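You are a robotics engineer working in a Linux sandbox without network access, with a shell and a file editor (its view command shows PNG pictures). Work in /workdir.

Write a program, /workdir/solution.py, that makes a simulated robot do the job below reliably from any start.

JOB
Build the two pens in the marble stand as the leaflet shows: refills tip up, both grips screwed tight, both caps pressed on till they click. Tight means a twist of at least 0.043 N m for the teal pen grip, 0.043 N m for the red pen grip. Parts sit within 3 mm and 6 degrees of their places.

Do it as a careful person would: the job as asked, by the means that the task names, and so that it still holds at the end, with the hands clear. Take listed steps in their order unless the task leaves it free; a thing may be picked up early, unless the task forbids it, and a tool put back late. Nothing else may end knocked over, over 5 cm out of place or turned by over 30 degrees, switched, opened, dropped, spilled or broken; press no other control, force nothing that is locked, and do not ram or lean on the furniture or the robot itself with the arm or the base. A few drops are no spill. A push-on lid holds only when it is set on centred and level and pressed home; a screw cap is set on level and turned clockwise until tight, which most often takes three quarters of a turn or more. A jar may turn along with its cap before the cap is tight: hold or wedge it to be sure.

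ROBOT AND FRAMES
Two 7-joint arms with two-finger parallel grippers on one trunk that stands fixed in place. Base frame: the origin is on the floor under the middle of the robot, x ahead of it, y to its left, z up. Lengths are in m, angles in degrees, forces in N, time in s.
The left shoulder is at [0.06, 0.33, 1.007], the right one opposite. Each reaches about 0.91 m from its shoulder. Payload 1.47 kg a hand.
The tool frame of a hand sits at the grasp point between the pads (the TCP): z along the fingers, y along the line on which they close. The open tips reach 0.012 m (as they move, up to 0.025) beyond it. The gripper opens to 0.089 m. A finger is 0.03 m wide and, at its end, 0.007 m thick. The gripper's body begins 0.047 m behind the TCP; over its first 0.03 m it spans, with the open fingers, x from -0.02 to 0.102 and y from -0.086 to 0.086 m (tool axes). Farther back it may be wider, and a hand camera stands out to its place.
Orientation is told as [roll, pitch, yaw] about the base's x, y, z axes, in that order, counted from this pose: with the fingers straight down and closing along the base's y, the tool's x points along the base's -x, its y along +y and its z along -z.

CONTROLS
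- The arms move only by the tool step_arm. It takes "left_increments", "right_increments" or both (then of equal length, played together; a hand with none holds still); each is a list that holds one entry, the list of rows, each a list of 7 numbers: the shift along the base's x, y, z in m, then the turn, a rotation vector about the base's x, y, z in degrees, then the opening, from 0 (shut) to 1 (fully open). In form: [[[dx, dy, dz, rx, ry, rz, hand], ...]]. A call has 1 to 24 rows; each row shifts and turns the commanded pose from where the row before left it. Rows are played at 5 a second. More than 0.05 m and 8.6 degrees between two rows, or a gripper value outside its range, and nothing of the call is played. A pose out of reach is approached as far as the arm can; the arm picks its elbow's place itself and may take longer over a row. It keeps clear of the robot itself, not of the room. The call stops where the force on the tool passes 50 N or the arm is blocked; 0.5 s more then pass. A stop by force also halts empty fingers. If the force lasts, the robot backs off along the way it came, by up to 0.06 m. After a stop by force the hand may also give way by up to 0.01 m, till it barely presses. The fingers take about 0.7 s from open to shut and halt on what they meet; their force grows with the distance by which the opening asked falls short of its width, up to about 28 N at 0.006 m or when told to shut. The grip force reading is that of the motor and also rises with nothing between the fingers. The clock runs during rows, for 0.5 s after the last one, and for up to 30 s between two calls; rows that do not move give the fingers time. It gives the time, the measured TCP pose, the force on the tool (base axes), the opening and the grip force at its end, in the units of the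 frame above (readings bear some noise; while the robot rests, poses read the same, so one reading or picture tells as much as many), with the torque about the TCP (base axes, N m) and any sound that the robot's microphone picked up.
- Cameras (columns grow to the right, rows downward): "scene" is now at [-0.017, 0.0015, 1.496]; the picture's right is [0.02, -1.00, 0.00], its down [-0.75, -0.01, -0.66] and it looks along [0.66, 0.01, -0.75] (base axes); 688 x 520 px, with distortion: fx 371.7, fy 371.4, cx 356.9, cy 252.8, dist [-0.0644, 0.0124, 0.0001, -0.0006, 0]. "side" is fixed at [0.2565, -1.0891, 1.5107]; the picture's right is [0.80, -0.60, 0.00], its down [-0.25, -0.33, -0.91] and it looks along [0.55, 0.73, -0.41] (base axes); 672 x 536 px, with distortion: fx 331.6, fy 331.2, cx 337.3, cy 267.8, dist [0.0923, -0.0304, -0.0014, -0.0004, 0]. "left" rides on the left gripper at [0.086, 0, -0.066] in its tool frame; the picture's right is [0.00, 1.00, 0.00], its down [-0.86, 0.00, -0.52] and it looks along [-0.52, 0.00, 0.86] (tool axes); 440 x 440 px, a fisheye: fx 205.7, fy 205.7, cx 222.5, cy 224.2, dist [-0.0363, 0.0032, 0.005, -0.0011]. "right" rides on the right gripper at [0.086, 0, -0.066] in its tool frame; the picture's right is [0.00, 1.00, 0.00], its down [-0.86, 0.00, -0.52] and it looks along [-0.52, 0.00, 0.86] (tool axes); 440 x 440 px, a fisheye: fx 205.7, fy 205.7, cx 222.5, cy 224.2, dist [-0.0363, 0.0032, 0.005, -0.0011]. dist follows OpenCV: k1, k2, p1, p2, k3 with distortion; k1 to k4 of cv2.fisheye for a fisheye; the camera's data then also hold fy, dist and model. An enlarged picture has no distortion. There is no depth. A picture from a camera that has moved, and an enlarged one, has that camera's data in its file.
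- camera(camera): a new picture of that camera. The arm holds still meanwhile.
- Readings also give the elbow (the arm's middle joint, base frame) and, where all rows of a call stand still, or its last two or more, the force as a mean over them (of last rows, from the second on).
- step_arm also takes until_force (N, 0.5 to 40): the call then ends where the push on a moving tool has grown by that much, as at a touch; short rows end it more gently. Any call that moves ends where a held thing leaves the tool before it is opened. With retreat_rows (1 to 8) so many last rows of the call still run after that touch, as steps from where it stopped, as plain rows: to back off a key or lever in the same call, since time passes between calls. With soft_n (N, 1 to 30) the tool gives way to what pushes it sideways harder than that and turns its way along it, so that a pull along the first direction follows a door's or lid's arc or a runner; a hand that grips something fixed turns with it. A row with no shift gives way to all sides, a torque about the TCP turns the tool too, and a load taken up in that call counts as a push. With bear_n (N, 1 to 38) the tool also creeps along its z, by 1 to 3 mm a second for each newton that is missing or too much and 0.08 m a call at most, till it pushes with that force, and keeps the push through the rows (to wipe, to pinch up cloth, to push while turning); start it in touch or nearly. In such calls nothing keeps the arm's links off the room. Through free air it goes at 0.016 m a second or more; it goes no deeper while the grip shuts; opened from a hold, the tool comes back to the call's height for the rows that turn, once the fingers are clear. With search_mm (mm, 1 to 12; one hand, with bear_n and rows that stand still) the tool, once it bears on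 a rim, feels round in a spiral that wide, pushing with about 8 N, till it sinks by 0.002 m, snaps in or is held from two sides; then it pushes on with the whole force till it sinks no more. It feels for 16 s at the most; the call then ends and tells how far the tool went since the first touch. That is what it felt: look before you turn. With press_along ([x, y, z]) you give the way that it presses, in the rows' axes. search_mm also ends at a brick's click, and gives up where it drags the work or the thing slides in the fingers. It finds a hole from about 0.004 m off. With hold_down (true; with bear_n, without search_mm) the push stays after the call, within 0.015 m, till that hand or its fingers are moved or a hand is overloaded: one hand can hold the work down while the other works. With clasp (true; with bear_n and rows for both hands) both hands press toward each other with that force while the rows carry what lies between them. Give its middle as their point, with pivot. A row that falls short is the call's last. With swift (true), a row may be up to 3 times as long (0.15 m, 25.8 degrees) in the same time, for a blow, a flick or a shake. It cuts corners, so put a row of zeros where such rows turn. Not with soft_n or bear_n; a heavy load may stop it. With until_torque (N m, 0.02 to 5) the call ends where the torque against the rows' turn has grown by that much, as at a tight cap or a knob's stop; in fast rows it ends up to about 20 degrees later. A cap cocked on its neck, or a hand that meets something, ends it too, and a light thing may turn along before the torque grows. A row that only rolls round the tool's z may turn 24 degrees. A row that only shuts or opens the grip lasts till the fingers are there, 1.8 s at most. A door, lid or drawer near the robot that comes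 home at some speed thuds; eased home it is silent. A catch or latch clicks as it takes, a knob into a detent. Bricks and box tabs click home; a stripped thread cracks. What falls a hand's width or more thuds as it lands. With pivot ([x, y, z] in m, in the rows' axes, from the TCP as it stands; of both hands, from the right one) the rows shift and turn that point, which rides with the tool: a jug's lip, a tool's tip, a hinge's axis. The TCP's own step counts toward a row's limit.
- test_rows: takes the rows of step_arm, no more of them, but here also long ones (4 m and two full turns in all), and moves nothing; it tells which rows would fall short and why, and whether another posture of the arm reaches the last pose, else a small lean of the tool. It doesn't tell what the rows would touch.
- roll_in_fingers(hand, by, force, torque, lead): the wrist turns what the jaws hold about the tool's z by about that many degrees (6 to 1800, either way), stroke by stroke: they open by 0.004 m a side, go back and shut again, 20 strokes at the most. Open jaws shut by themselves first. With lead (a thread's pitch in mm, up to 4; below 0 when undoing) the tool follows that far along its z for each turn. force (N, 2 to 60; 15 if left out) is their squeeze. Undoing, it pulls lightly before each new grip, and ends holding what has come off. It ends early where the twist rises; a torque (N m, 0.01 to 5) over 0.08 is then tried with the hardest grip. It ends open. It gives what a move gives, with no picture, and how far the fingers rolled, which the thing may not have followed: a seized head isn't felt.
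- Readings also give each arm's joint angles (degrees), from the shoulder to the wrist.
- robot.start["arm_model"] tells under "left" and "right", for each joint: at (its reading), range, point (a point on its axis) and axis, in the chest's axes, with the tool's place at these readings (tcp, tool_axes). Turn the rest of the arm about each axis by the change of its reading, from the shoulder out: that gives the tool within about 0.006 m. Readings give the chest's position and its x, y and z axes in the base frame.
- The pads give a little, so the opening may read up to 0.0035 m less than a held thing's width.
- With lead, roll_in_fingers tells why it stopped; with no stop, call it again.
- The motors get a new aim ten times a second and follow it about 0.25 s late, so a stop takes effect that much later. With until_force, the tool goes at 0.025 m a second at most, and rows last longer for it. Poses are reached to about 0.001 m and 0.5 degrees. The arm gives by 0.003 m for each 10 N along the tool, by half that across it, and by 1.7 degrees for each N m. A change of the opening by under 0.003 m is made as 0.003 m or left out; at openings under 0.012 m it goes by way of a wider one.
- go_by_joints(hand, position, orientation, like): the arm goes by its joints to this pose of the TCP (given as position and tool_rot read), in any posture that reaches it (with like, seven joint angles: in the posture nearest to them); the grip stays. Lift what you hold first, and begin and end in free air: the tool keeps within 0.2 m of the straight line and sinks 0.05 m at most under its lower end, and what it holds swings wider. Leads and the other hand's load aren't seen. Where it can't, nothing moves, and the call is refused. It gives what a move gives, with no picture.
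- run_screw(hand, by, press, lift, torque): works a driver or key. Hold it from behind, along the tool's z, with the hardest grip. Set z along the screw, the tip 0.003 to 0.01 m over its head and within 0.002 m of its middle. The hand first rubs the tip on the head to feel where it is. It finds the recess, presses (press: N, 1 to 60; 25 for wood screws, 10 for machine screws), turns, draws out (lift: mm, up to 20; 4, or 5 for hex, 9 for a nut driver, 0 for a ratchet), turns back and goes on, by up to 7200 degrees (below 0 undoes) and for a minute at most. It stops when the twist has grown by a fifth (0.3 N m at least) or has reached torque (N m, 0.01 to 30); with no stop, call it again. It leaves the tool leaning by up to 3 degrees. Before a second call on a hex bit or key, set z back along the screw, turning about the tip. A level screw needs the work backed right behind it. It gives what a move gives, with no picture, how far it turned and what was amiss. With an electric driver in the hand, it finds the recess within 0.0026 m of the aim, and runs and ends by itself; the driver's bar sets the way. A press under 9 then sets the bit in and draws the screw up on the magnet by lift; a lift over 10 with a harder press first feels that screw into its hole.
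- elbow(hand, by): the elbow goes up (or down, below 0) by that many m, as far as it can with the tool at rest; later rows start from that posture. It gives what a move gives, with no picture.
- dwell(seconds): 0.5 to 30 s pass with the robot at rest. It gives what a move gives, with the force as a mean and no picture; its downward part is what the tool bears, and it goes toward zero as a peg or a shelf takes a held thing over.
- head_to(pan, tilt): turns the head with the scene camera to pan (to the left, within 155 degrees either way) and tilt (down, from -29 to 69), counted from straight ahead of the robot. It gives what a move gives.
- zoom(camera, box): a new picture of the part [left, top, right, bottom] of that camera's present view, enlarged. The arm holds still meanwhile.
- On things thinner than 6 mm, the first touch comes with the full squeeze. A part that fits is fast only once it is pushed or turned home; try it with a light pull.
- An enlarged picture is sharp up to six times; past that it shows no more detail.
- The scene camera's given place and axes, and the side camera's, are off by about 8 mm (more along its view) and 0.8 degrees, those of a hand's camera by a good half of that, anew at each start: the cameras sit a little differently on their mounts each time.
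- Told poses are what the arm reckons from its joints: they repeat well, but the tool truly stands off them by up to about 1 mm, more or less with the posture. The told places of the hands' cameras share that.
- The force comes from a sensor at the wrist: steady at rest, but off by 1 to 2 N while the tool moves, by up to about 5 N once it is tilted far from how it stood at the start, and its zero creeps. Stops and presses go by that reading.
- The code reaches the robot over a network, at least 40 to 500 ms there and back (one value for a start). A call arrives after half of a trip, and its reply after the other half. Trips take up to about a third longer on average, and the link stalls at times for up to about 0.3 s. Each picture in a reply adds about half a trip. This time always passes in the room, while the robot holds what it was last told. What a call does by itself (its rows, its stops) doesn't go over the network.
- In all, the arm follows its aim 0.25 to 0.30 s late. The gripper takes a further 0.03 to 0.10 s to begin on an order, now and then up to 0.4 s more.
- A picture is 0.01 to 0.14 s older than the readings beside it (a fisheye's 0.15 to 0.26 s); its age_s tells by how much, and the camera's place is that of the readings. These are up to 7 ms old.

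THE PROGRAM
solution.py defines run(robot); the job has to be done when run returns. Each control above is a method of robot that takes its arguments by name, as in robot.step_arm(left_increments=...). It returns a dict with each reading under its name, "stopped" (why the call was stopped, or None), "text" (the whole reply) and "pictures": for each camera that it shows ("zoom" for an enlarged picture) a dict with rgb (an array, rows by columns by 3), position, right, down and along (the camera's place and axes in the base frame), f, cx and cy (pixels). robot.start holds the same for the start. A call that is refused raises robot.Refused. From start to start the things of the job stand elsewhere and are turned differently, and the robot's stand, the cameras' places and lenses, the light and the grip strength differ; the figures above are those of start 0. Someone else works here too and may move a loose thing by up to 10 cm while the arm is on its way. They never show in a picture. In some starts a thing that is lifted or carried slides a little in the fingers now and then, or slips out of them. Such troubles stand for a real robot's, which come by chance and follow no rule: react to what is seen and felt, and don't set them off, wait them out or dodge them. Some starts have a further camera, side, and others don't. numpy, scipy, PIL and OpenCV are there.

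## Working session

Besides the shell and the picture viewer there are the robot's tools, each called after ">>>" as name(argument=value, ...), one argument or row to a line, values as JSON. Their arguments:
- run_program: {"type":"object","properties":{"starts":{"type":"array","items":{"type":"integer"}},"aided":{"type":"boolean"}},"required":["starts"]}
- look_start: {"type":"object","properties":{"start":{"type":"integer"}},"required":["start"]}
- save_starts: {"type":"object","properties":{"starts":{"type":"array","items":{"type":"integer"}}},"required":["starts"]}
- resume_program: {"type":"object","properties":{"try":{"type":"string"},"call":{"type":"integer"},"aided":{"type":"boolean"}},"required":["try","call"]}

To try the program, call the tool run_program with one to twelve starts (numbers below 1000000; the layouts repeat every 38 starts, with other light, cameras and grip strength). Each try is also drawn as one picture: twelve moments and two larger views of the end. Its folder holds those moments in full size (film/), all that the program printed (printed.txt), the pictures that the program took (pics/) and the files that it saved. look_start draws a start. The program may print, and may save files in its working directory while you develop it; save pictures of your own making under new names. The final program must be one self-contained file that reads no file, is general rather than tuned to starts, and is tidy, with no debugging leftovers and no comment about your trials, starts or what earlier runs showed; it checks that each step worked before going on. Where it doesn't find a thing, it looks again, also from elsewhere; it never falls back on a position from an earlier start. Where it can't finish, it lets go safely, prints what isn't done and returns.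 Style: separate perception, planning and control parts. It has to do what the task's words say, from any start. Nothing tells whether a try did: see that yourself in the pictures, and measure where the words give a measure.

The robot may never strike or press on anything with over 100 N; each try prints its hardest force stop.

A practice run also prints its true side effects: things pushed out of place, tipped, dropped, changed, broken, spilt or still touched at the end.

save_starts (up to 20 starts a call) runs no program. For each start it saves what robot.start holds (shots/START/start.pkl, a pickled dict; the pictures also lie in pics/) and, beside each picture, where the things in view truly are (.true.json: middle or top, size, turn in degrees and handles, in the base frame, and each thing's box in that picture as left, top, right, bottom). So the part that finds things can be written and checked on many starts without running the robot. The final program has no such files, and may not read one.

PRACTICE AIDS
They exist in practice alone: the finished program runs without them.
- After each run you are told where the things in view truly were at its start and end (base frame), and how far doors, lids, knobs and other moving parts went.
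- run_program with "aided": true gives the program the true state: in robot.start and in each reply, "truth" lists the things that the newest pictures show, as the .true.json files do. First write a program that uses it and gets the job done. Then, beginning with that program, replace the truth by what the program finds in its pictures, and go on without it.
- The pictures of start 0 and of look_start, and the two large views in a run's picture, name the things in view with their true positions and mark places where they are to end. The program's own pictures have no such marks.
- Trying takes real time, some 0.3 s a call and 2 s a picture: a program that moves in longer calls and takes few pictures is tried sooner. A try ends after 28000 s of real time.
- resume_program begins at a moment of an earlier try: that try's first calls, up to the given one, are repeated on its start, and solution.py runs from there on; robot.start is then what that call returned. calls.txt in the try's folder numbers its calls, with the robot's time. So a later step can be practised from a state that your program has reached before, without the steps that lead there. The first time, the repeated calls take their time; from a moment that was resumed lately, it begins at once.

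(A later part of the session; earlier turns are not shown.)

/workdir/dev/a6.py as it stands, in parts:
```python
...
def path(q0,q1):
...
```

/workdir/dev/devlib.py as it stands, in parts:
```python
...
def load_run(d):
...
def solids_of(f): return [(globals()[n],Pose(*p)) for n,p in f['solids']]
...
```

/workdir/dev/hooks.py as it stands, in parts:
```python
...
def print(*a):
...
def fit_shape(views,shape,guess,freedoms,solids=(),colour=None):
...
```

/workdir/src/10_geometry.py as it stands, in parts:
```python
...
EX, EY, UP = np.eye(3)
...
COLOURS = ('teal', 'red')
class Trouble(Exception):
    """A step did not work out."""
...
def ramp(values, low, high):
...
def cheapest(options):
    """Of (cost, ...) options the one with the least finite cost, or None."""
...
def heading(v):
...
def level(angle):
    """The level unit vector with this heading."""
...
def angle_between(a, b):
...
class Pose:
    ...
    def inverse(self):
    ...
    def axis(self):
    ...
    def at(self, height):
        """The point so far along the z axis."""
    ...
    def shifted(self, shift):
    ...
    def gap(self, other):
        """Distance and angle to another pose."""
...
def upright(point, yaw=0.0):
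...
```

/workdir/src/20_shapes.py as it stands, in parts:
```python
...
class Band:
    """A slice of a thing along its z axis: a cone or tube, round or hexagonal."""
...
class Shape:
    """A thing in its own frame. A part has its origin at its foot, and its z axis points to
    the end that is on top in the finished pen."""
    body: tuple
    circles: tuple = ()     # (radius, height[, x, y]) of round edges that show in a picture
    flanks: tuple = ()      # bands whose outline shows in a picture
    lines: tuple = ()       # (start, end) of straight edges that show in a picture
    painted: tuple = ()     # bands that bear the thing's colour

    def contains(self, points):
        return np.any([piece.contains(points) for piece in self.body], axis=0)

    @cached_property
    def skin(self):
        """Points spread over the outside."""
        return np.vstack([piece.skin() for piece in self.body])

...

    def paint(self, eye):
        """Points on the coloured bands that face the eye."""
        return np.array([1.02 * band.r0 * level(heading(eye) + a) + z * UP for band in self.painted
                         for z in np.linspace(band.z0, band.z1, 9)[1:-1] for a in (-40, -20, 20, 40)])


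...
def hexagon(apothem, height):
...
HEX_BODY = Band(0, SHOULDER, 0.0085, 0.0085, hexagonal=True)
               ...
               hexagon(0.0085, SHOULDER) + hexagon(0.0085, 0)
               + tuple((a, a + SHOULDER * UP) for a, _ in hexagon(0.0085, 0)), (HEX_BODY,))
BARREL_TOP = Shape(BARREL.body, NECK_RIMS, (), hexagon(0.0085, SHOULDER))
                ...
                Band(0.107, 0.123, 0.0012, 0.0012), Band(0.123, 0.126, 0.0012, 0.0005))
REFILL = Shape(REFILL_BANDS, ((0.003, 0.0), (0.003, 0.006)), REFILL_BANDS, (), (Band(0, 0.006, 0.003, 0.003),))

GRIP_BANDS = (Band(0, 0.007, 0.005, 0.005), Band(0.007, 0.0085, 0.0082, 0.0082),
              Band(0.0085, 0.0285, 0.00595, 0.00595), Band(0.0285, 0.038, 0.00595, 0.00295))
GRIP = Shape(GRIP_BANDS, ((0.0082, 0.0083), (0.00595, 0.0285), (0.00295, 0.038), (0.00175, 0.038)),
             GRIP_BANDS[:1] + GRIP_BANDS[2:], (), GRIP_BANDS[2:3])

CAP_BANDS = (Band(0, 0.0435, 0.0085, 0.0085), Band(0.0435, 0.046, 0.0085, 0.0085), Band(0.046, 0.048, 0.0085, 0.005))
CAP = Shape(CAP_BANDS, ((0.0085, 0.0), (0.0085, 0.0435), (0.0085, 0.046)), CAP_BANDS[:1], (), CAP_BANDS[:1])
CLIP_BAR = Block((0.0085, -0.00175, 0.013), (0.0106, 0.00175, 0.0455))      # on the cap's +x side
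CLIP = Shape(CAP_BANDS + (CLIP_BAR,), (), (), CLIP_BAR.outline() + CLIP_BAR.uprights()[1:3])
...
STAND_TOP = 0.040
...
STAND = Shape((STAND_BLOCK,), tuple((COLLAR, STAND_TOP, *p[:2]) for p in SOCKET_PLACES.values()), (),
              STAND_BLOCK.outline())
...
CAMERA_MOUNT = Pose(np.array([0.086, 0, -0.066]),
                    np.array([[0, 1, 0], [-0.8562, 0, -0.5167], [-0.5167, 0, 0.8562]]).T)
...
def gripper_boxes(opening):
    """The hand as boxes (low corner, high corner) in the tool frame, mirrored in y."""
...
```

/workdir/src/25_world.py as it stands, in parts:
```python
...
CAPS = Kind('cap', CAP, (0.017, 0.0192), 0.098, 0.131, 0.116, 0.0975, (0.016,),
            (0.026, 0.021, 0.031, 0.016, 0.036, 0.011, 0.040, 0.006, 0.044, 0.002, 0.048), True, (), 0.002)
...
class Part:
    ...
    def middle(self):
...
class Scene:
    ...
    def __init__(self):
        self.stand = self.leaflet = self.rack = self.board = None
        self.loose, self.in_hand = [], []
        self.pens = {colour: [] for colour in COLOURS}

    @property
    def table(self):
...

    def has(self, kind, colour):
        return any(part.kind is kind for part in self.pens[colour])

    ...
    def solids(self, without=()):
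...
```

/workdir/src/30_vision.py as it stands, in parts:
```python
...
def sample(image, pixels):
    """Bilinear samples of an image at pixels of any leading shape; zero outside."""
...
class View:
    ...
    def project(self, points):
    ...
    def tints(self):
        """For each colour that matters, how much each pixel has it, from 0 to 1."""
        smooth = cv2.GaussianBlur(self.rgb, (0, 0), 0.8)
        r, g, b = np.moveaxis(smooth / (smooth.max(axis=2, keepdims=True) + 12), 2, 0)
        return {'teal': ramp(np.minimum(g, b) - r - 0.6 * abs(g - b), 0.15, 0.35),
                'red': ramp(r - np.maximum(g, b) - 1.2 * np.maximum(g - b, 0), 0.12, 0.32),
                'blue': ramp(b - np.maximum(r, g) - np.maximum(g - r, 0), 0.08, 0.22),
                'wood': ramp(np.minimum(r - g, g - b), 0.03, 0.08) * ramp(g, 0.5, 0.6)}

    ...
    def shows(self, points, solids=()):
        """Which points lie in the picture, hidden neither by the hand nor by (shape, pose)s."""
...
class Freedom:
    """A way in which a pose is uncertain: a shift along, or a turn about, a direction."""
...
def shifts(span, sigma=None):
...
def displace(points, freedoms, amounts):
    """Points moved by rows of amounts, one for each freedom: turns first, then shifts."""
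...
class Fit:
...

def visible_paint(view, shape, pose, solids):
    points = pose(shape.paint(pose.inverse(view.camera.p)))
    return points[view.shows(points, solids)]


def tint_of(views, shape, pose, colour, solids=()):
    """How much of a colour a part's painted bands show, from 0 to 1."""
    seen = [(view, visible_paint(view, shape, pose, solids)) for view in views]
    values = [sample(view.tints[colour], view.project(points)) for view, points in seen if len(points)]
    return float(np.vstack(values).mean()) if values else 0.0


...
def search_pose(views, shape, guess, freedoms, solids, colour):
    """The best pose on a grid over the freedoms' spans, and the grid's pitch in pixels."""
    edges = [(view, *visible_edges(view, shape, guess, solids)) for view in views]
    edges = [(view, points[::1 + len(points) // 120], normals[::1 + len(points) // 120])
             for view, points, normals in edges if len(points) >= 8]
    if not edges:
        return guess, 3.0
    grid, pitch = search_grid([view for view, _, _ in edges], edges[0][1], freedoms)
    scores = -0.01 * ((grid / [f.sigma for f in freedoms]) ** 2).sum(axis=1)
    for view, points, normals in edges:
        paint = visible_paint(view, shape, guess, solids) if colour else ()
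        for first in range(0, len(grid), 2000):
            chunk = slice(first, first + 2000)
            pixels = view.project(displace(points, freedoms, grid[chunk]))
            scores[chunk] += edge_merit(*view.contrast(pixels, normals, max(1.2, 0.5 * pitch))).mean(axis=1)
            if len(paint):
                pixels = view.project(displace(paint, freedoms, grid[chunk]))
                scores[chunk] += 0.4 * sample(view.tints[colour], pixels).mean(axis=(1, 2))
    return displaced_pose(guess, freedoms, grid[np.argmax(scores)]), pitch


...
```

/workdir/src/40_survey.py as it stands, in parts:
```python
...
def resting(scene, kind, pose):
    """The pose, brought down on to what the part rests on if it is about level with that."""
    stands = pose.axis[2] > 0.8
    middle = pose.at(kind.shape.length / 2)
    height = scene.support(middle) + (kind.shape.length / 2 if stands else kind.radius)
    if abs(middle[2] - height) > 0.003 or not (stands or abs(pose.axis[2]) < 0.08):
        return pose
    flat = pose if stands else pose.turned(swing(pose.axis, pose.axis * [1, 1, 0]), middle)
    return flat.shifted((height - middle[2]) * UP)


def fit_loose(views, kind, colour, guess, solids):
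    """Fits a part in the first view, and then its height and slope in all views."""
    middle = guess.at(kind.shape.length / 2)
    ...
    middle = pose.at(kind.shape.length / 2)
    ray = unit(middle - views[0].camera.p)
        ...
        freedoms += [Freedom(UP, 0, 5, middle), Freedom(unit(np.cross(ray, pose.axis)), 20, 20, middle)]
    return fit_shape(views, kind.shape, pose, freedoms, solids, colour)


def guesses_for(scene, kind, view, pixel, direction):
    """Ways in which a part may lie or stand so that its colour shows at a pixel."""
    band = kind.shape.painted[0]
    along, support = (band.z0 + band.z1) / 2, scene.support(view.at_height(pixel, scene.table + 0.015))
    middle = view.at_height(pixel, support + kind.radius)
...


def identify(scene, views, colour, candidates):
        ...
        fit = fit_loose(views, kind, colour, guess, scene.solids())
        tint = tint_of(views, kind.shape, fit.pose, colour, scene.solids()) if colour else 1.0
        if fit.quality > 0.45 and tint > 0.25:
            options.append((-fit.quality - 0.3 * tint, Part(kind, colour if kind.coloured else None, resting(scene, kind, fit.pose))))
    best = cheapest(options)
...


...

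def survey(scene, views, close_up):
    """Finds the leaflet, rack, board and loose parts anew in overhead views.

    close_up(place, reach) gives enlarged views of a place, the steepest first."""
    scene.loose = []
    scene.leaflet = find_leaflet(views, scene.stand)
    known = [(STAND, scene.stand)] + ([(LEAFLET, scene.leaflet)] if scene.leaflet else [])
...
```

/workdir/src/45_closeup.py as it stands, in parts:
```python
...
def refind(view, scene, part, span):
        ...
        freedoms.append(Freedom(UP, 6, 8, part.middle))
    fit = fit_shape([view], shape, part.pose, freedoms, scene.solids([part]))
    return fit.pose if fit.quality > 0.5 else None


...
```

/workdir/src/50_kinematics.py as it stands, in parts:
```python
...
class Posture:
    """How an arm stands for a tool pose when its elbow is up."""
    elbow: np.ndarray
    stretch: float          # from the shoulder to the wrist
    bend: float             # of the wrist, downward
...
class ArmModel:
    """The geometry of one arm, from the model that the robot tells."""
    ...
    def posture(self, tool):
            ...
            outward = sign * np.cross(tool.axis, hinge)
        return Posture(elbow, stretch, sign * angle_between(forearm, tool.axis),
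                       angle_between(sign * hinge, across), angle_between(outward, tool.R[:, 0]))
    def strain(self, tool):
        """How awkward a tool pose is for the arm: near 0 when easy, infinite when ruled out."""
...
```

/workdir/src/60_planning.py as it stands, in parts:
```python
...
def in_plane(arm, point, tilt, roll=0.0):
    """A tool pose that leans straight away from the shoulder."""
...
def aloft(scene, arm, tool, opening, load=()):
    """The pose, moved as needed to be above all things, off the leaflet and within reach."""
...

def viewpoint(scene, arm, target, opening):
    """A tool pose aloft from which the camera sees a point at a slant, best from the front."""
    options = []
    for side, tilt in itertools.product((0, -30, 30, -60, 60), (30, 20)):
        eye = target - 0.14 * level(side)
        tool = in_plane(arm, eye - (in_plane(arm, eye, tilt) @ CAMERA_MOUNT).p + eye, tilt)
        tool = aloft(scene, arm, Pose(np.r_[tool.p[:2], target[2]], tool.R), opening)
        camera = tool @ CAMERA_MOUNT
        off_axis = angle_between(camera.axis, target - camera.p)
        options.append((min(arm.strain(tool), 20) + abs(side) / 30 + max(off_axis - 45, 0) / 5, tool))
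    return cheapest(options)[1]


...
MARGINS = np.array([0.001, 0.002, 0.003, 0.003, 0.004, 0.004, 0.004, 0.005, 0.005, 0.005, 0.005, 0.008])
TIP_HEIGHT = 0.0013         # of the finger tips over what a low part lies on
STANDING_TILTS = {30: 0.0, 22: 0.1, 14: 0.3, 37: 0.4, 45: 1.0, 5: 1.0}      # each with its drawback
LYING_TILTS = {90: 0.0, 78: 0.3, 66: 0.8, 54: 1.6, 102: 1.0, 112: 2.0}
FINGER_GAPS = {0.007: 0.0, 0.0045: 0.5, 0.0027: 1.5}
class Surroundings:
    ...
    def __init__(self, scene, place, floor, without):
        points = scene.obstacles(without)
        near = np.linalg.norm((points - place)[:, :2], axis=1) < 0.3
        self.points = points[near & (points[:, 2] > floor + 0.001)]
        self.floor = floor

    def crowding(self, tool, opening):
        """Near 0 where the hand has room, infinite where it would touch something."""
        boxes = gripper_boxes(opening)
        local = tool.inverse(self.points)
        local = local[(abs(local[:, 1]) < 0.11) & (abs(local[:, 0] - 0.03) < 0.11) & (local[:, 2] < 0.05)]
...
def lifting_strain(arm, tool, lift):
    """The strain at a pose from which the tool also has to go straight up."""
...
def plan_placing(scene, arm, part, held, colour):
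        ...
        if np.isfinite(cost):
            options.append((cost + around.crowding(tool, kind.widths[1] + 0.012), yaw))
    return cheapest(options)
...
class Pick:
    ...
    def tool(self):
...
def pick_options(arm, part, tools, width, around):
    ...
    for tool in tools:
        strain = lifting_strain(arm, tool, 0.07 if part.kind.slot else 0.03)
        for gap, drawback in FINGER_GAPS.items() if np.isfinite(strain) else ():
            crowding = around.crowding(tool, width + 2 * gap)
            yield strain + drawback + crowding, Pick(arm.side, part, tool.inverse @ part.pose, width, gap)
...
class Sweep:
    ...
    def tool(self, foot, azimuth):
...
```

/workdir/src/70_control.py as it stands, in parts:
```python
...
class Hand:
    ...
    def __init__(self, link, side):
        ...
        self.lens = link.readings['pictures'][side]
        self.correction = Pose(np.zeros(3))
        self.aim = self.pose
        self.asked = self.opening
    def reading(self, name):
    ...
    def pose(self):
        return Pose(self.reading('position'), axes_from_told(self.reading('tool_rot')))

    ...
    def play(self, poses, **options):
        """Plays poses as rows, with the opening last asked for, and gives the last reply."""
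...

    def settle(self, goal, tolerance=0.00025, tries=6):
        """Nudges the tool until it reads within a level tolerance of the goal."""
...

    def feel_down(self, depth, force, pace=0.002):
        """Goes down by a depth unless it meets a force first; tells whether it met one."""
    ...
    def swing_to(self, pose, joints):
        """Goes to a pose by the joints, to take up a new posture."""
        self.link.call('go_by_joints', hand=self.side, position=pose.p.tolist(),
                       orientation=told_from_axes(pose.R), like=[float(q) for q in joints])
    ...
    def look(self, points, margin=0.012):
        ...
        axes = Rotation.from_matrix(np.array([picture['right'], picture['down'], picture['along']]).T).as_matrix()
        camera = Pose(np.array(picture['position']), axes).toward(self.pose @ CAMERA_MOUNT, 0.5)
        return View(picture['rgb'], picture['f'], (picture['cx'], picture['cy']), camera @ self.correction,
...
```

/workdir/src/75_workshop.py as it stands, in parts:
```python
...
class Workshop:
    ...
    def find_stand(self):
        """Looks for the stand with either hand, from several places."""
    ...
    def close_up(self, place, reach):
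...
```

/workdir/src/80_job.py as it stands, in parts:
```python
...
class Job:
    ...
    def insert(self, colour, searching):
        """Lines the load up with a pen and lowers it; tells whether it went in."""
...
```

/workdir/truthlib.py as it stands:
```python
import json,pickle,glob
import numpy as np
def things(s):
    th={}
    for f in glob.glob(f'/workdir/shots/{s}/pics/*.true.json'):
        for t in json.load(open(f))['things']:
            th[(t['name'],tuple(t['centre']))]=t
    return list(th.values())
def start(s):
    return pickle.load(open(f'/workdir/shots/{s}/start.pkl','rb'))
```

```bash
cd /workdir && ls runs/025_start40/film; cat runs/025_start40/printed.txt | tail -5 | cut -c1-300; cat > dev/a15.py <<'EOF'
exec(open('/workdir/dev/devlib.py').read())
V,F=load_run(sys.argv[1])
o=pickle.load(open('/workdir/runs/'+sys.argv[1]+'/dev.pkl','rb'))
last=None
for t in V.tags:
    for th in o['views'][t]['truth'] or []:
        if sys.argv[2] in th['name']:
            k=(th['name'],th['centre'],th['yaw'],th.get('tilt'))
            if k!=last: print(t,k); last=k
EOF
python3 dev/a15.py 025_start40 'barrel rack'; python3 - <<'EOF'
exec(open('/workdir/dev/devlib.py').read())
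sys.path.insert(0,'/workdir')
from truthlib import *
a=ArmModel(start(2),'left'); print(a.wrist_back,a.wrist_offset,a.upper,a.fore,a.crook)
EOF
```

```text
00_0s.png
01_48s.png
02_104s.png
03_154s.png
04_244s.png
05_336s.png
06_525s.png
07_721s.png
08_892s.png
09_1045s.png
10_1287s.png
11_1509s.png
[670] Not done: the teal pen's cap put in place.
[670] Not done: the teal pen's cap pressed on.
[670] Not done: the red pen's cap put in place.
[670] Not done: the red pen's cap pressed on.
clock 1508.6 calls 670
6 ('barrel rack', [0.568, 0.19, 0.754], -71.0, 0)
267 ('barrel rack', [0.567, 0.19, 0.754], -71.0, 0)
468 ('barrel rack', [0.569, 0.189, 0.754], -71.0, 0)
482 ('barrel rack', [0.577, 0.189, 0.754], -71.0, 0)
540 ('barrel rack', [0.579, 0.19, 0.754], -72.0, 0)
0.24672041000481615 0.07605799332606454 0.29767190169768604 0.35104792367788645 12.742085775119108
```

View /workdir/runs/025_start40/film/09_1045s.png

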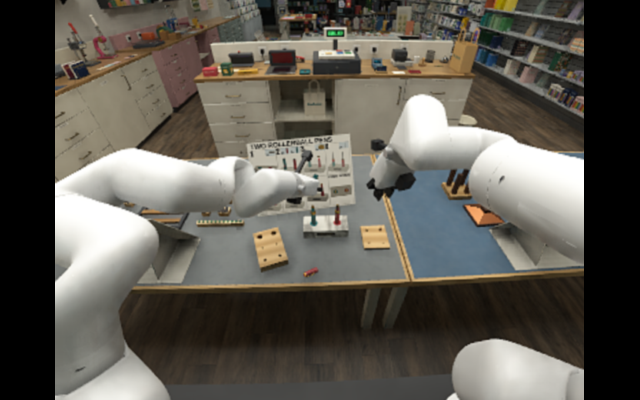

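```bash
cd /workdir && cp -r src dev/src_v2
python3 - <<'EOF'
import re
def sub(f,a,b,n=1):
    s=open(f).read(); assert s.count(a)>=1,(f,a); open(f,'w').write(s.replace(a,b) if n==0 else s.replace(a,b,n))
f='src/20_shapes.py'
sub(f,"    painted: tuple = ()     # bands that bear the thing's colour\n","    painted: tuple = ()     # (band, tint) of what is coloured; no tint stands for the pen's colour\n")
sub(f,'''    def paint(self, eye):
        """Points on the coloured bands that face the eye."""
        return np.array([1.02 * band.r0 * level(heading(eye) + a) + z * UP for band in self.painted
                         for z in np.linspace(band.z0, band.z1, 9)[1:-1] for a in (-40, -20, 20, 40)])
''','''    def paint(self, eye, colour):
        """(tint, points that face the eye) for each coloured band."""
        return [(tint or colour, np.array([1.02 * band.r0 * level(heading(eye) + a) + z * UP for a in (-40, -20, 20, 40)
                                           for z in np.linspace(band.z0, band.z1, 9)[1:-1]]))
                for band, tint in self.painted]
''')
sub(f,"for a, _ in hexagon(0.0085, 0)), (HEX_BODY,))","for a, _ in hexagon(0.0085, 0)), ((HEX_BODY, None),))")
sub(f,"(Band(0, 0.006, 0.003, 0.003),))","((Band(0, 0.006, 0.003, 0.003), 'blue'),))")
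sub(f,"(), GRIP_BANDS[2:3])","(), ((GRIP_BANDS[2], None),))")
sub(f,'''CAP_BANDS = (Band(0, 0.0435, 0.0085, 0.0085), Band(0.0435, 0.046, 0.0085, 0.0085), Band(0.046, 0.048, 0.0085, 0.005))
CAP = Shape(CAP_BANDS, ((0.0085, 0.0), (0.0085, 0.0435), (0.0085, 0.046)), CAP_BANDS[:1], (), CAP_BANDS[:1])
''','''CAP_BANDS = (Band(0, 0.044, 0.0084, 0.0084), Band(0.044, 0.0465, 0.0084, 0.0084), Band(0.0465, 0.048, 0.0084, 0.005))
CAP = Shape(CAP_BANDS, ((0.0084, 0.0), (0.0084, 0.044), (0.0084, 0.0465)), CAP_BANDS[:1], (),
            ((CAP_BANDS[0], None), (CAP_BANDS[1], 'gold')))
''')
f='src/30_vision.py'
sub(f,"                'wood': ramp(","                'gold': ramp(np.minimum(r, g) - b, 0.15, 0.40),\n                'wood': ramp(")
sub(f,'''def visible_paint(view, shape, pose, solids):
    points = pose(shape.paint(pose.inverse(view.camera.p)))
    return points[view.shows(points, solids)]


def tint_of(views, shape, pose, colour, solids=()):
    """How much of a colour a part's painted bands show, from 0 to 1."""
    seen = [(view, visible_paint(view, shape, pose, solids)) for view in views]
    values = [sample(view.tints[colour], view.project(points)) for view, points in seen if len(points)]
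    return float(np.vstack(values).mean()) if values else 0.0
''','''def visible_paint(view, shape, pose, colour, solids):
    bands = [(tint, pose(points)) for tint, points in shape.paint(pose.inverse(view.camera.p), colour)]
    seen = [(tint, points[view.shows(points, solids)]) for tint, points in bands if tint]
    return [(tint, points) for tint, points in seen if len(points)]


def tint_of(views, shape, pose, colour, solids=()):
    """From 0 to 1: how well the worst of a part's coloured bands shows its colour."""
    values = {}
    for view in views:
        for tint, points in visible_paint(view, shape, pose, colour, solids):
            values.setdefault(tint, []).extend(sample(view.tints[tint], view.project(points)))
    return float(min(map(np.mean, values.values()), default=0.0 if shape.painted else 1.0))
''')
sub(f,"paint = visible_paint(view, shape, guess, solids) if colour else ()","paint = visible_paint(view, shape, guess, colour, solids) if colour else ()")
sub(f,'''            if len(paint):
                pixels = view.project(displace(paint, freedoms, grid[chunk]))
                scores[chunk] += 0.4 * sample(view.tints[colour], pixels).mean(axis=(1, 2))
''','''            for tint, painted in paint:
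                pixels = view.project(displace(painted, freedoms, grid[chunk]))
                scores[chunk] += 0.4 / len(paint) * sample(view.tints[tint], pixels).mean(axis=(1, 2))
''')
f='src/40_survey.py'
sub(f,"band = kind.shape.painted[0]\n","band, _ = kind.shape.painted[0]\n")
sub(f,"tint = tint_of(views, kind.shape, fit.pose, colour, scene.solids()) if colour else 1.0\n        if fit.quality > 0.45 and tint > 0.25:\n            options.append((-fit.quality - 0.3 * tint,","tint = tint_of(views, kind.shape, fit.pose, colour, scene.solids())\n        if fit.quality > 0.45 and tint > 0.2:\n            options.append((-fit.quality - 0.5 * tint,")
EOF
cat > dev/a16.py <<'EOF'
exec(open('/workdir/dev/devlib.py').read())
V,F=load_run('025_start40')
for t in V.tags:
    if t in (41,42,43,44,497,498,546,547,445,447):
        v=V[t]
        if v.side=='left': v.camera=v.camera.shifted(np.array([-.0002,0,.0012])); v.tool=v.tool.shifted(np.array([-.0002,0,.0012]))
for f in F:
    if f['shape']=='CAP' and len(f['tags'])==1 and f['tags'][0] in (41,43,497,546) and abs(f['guess'][1][2,2])<.5:
        t=f['tags'][0]; vs=[V[t],V[t+1]]
        fit=fit_loose(vs,CAPS,f['colour'],Pose(*f['guess']),solids_of(f))
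        print(t,f['colour'],round(fit.quality,2),round(tint_of(vs,CAP,fit.pose,f['colour'],solids_of(f)),2),(fit.pose.at(.024)*1000).round(1),fit.pose.axis.round(2))
EOF
python3 dev/a16.py
```

```text
41 teal 0.61 0.0 [600.9  40.5 749.7] [ 0.19 -0.97 -0.18]
41 teal 0.69 0.79 [600.7  42.2 749.9] [-0.2   0.98  0.01]
43 red 0.65 0.0 [478.2  36.  753.9] [ 0.43 -0.9  -0.02]
43 red 0.53 0.7 [476.1  39.1 750.9] [-0.44  0.9   0.03]
497 red 0.57 0.0 [478.2  35.8 753.6] [ 0.44 -0.9  -0.01]
497 red 0.55 0.65 [475.5  38.9 750.1] [-0.41  0.91  0.03]
546 red 0.58 0.0 [478.3  35.7 753.8] [ 0.44 -0.9  -0.01]
546 red 0.51 0.65 [475.6  38.9 750.3] [-0.41  0.91  0.03]
```

```bash
cd /workdir && cat > dev/sub.py <<'EOF'
def sub(f,a,b,n=1):
    f=f if '/' in f else __import__('glob').glob('/workdir/src/%s*'%f)[0]
    s=open(f).read(); assert s.count(a)>=1,(f,a); open(f,'w').write(s.replace(a,b) if n==0 else s.replace(a,b,n))
def between(f,a,z,b):
    """replace from the start of a up to (not including) z"""
    f=f if '/' in f else __import__('glob').glob('/workdir/src/%s*'%f)[0]
    s=open(f).read(); i=s.index(a); j=s.index(z,i+1) if z else len(s); open(f,'w').write(s[:i]+b+s[j:])
EOF
python3 - <<'EOF'
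exec(open('dev/sub.py').read())
# ---- survey
sub('40','''    return fit_shape(views, kind.shape, pose, freedoms, solids, colour)
''','''    pose = fit_shape(views, kind.shape, pose, freedoms, solids, colour).pose
    qualities = [fit_shape([view], kind.shape, pose, shifts(0.0015), solids).quality for view in views]
    return Fit(pose, (max(qualities) + np.mean(qualities)) / 2, [])
''')
sub('40','"""Fits a part in the first view, and then its height and slope in all views."""','"""Fits a part in the first view, and then its height and slope in all views. Each view\n    rates the fit by itself, as the cameras agree only to a millimetre."""')
sub('40','if abs(middle[2] - height) > 0.003 or','if abs(middle[2] - height) > 0.004 or')
sub('40','''def survey(scene, views, close_up):
    """Finds the leaflet, rack, board and loose parts anew in overhead views.

    close_up(place, reach) gives enlarged views of a place, the steepest first."""
    scene.loose = []
''','''def follow_stand(scene, views, close_up):
    """Notes where the stand is now, should it have been moved."""
    scene.loose, scene.rack, scene.board = [], None, None
    if max(fit_shape([view], STAND, scene.stand, shifts(0.002), scene.solids()).quality for view in views) > 0.5:
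        return
    stand = find_stand(views, scene.table)
    if not stand:
        raise Trouble('the stand was not found')
    scene.move_stand(upright([*stand.p[:2], scene.table], stand.yaw))
    scene.move_stand(fit_shape(close_up(stand.at(STAND_TOP), 0.09), STAND, scene.stand,
                               shifts(0.008) + [Freedom(UP, 2, 3, scene.stand.p)], scene.solids()).pose)


def survey(scene, views, close_up):
    """Finds the stand, leaflet, rack, board and loose parts anew in overhead views.

    close_up(place, reach) gives enlarged views of a place, the steepest first."""
    follow_stand(scene, views, close_up)
''')
sub('25','''    def has(self, kind, colour):''','''    def move_stand(self, pose):
        for part in itertools.chain(*self.pens.values()):
            part.pose = pose @ self.stand.inverse @ part.pose
        self.stand = pose

    def has(self, kind, colour):''')
sub('25','''        self.pens = {colour: [] for colour in COLOURS}
''','''        self.pens = {colour: [] for colour in COLOURS}
        self.failed_grasps = []
''')
# ---- close-up
sub('45','''    fit = fit_shape([view], shape, part.pose, freedoms, scene.solids([part]))
    return fit.pose if fit.quality > 0.5 else None
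''','''    others, colour = scene.solids([part]), None if part.stands else part.colour
    fit = fit_shape([view], shape, part.pose, freedoms, others, colour)
    return fit.pose if fit.quality > 0.5 and (not colour or tint_of([view], shape, fit.pose, colour, others) > 0.15) else None
''')
# ---- kinematics
sub('50','''    elbow: np.ndarray
''','''    wrist: np.ndarray
''')
sub('50','return Posture(elbow, stretch','return Posture(wrist, stretch')
# ---- planning
sub('60',"near = np.linalg.norm((points - place)[:, :2], axis=1) < 0.3","near = np.linalg.norm((points - place)[:, :2], axis=1) < 0.36")
sub('60','''    def crowding(self, tool, opening):
        """Near 0 where the hand has room, infinite where it would touch something."""
        boxes = gripper_boxes(opening)
''','''    def crowding(self, arm, tool, opening):
        """Near 0 where the hand and wrist have room, infinite where they would touch something."""
        wrist = arm.posture(tool).wrist
        if min(np.linalg.norm(self.points - wrist, axis=1).min(), wrist[2] - self.floor) < WRIST_ROOM:
            return np.inf
        boxes = gripper_boxes(opening)
''')
sub('60','TIP_HEIGHT = ','WRIST_ROOM = 0.075\nTIP_HEIGHT = ')
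sub('60','around.crowding(tool,','around.crowding(arm, tool,',0)
sub('60','LYING_TILTS = {90: 0.0, 78: 0.3, 66: 0.8, 54: 1.6, 102: 1.0, 112: 2.0}','LYING_TILTS = {78: 0.0, 70: 0.2, 84: 0.3, 62: 0.6, 54: 1.3, 90: 0.6}')
sub('60','''        self.floor = floor
''','''        self.floor, self.failed_grasps = floor, scene.failed_grasps
''')
sub('60','''        strain = lifting_strain(arm, tool, 0.07 if part.kind.slot else 0.03)
''','''        strain = lifting_strain(arm, tool, 0.07 if part.kind.slot else 0.03)
        strain += sum(2 for failed in around.failed_grasps if max(np.array(tool.gap(failed)) / [0.012, 15]) < 1)
''')
sub('60','''def viewpoint(scene, arm, target, opening):
    """A tool pose aloft from which the camera sees a point at a slant, best from the front."""
    options = []
    for side, tilt in itertools.product((0, -30, 30, -60, 60), (30, 20)):
        eye = target - 0.14 * level(side)
        tool = in_plane(arm, eye - (in_plane(arm, eye, tilt) @ CAMERA_MOUNT).p + eye, tilt)
        tool = aloft(scene, arm, Pose(np.r_[tool.p[:2], target[2]], tool.R), opening)
        camera = tool @ CAMERA_MOUNT
        off_axis = angle_between(camera.axis, target - camera.p)
        options.append((min(arm.strain(tool), 20) + abs(side) / 30 + max(off_axis - 45, 0) / 5, tool))
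    return cheapest(options)[1]
''','''def viewpoints(scene, arm, target, opening):
    """Tool poses aloft from which the camera sees a point at a slant, the best first."""
    options = []
    for side in (0, -30, 30, -60, 60):
        eye, tools = target - 0.14 * level(side), []
        for tilt in (30, 20):
            tool = in_plane(arm, eye, tilt)
            tool = aloft(scene, arm, tool.shifted(-(tool.R @ CAMERA_MOUNT.p) * [1, 1, 0]), opening)
            camera = tool @ CAMERA_MOUNT
            off_axis = angle_between(camera.axis, target - camera.p)
            tools.append((min(arm.strain(tool), 20) + abs(side) / 30 + max(off_axis - 45, 0) / 5, tool))
        options.append(cheapest(tools))
    return [tool for _, tool in sorted(options, key=lambda option: option[0])]
''')
# ---- control
sub('70','''        self.correction = Pose(np.zeros(3))
''','''        self.correction = Pose(np.zeros(3))     # of the camera's place on its mount
        self.offset = np.zeros(3)               # makes its readings agree with the other hand's
''')
sub('70',"return Pose(self.reading('position'), ","return Pose(self.reading('position') + self.offset, ")
sub('70',"Pose(np.array(picture['position']), axes)","Pose(picture['position'] + self.offset, axes)")
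sub('70',"position=pose.p.tolist(),","position=(pose.p - self.offset).tolist(),")
between('70','    def settle(','    def feel_down','''    def settle(self, goal, tolerance=0.0005):
        """Nudges the tool toward a goal while it reads more than a level tolerance off."""
        for _ in range(2):
            miss = goal.p - self.pose.p
            if np.hypot(*miss[:2]) > tolerance or abs(miss[2]) > 0.001:
                self.play([self.aim.shifted(0.7 * miss)] * 2)

''')
EOF
python3 dev/a16.py; python3 dev/p1.py | awk -F'|' '{print $1 "|" $6}'
```

```text
41 teal 0.69 0.0 [600.9  40.5 749.7] [ 0.19 -0.97 -0.18]
41 teal 0.85 0.79 [600.7  42.2 749.9] [-0.2   0.98  0.01]
43 red 0.73 0.0 [478.2  36.  753.9] [ 0.43 -0.9  -0.02]
43 red 0.8 0.7 [476.1  39.1 750.9] [-0.44  0.9   0.03]
497 red 0.69 0.0 [478.2  35.8 753.6] [ 0.44 -0.9  -0.01]
497 red 0.82 0.65 [475.5  38.9 750.1] [-0.41  0.91  0.03]
546 red 0.71 0.0 [478.3  35.7 753.8] [ 0.44 -0.9  -0.01]
546 red 0.84 0.65 [475.6  38.9 750.3] [-0.41  0.91  0.03]
 0 | r78[l0:240] l78[r0:240] 5s
 1 | l78[l0:240] r78[r0:240] 6s
 2 | r78[l0:240] r78[r0:240] 8s
 3 | r84[r8:140] r78[r0:240] 3s
 4 | r78[r30:100] l84[r37:140] 3s
 5 | r78[l0:240] l78[l0:240] 5s
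 6 | r78[l30:100] r78[r37:120] 3s
 7 | r78[l0:240] r78[r0:240] 5s
 8 | r62[l22:140] r78[r15:140] 5s
 9 | r70[r8:140] r78[r0:240] 5s
10 | r78[r0:240] r78[r0:240] 8s
11 | r78[l0:240] l78[r0:240] 8s
12 | l78[l0:240] r70[l0:240] 11s
13 | r70[l0:240] r78[r0:240] 4s
14 | r78[l0:240] r78[r0:240] 11s
15 | r78[l30:120] r78[l37:100] 6s
16 | l78[l0:240] l78[r0:240] 10s
17 | r78[r0:240] l78[r0:240] 4s
18 | l78[l22:120] r84[l37:120] 3s
19 | l78[l22:120] l84[l37:120] 2s
20 | r78[l30:120] r78[l37:100] 1s
21 | r70[l22:140] r78[r15:140] 2s
22 | r78[l0:240] r78[l0:240] 4s
23 | l78[l22:140] r84[r15:140] 4s
24 | l78[r0:240] l78[r0:240] 6s
25 | l78[l15:160] l78[r30:140] 5s
26 | r84[r0:240] r78[r0:240] 6s
27 | r78[l0:240] l78[r0:240] 7s
28 | r84[l0:240] l78[r0:240] 8s
29 | r78[l30:100] l78[r37:120] 4s
30 | r70[l0:240] r70[l0:240] 12s
31 | shift(r w48 gap7.0 to [556. -65.])[r15:120] r78[r0:240] 7s
32 | r78[l0:240] r78[l0:240] 7s
33 | r78[l15:160] r78[r30:140] 6s
34 | l78[l0:240] l78[l22:140] 3s
35 | shift(r w48 gap7.0 to [556. -75.])[l22:140] l78[r15:140] 5s
36 | r78[l0:240] l78[l0:240] 6s
37 | shift(r w48 gap7.0 to [ 576. -105.])[r30:140] r78[r0:240] 8s
```

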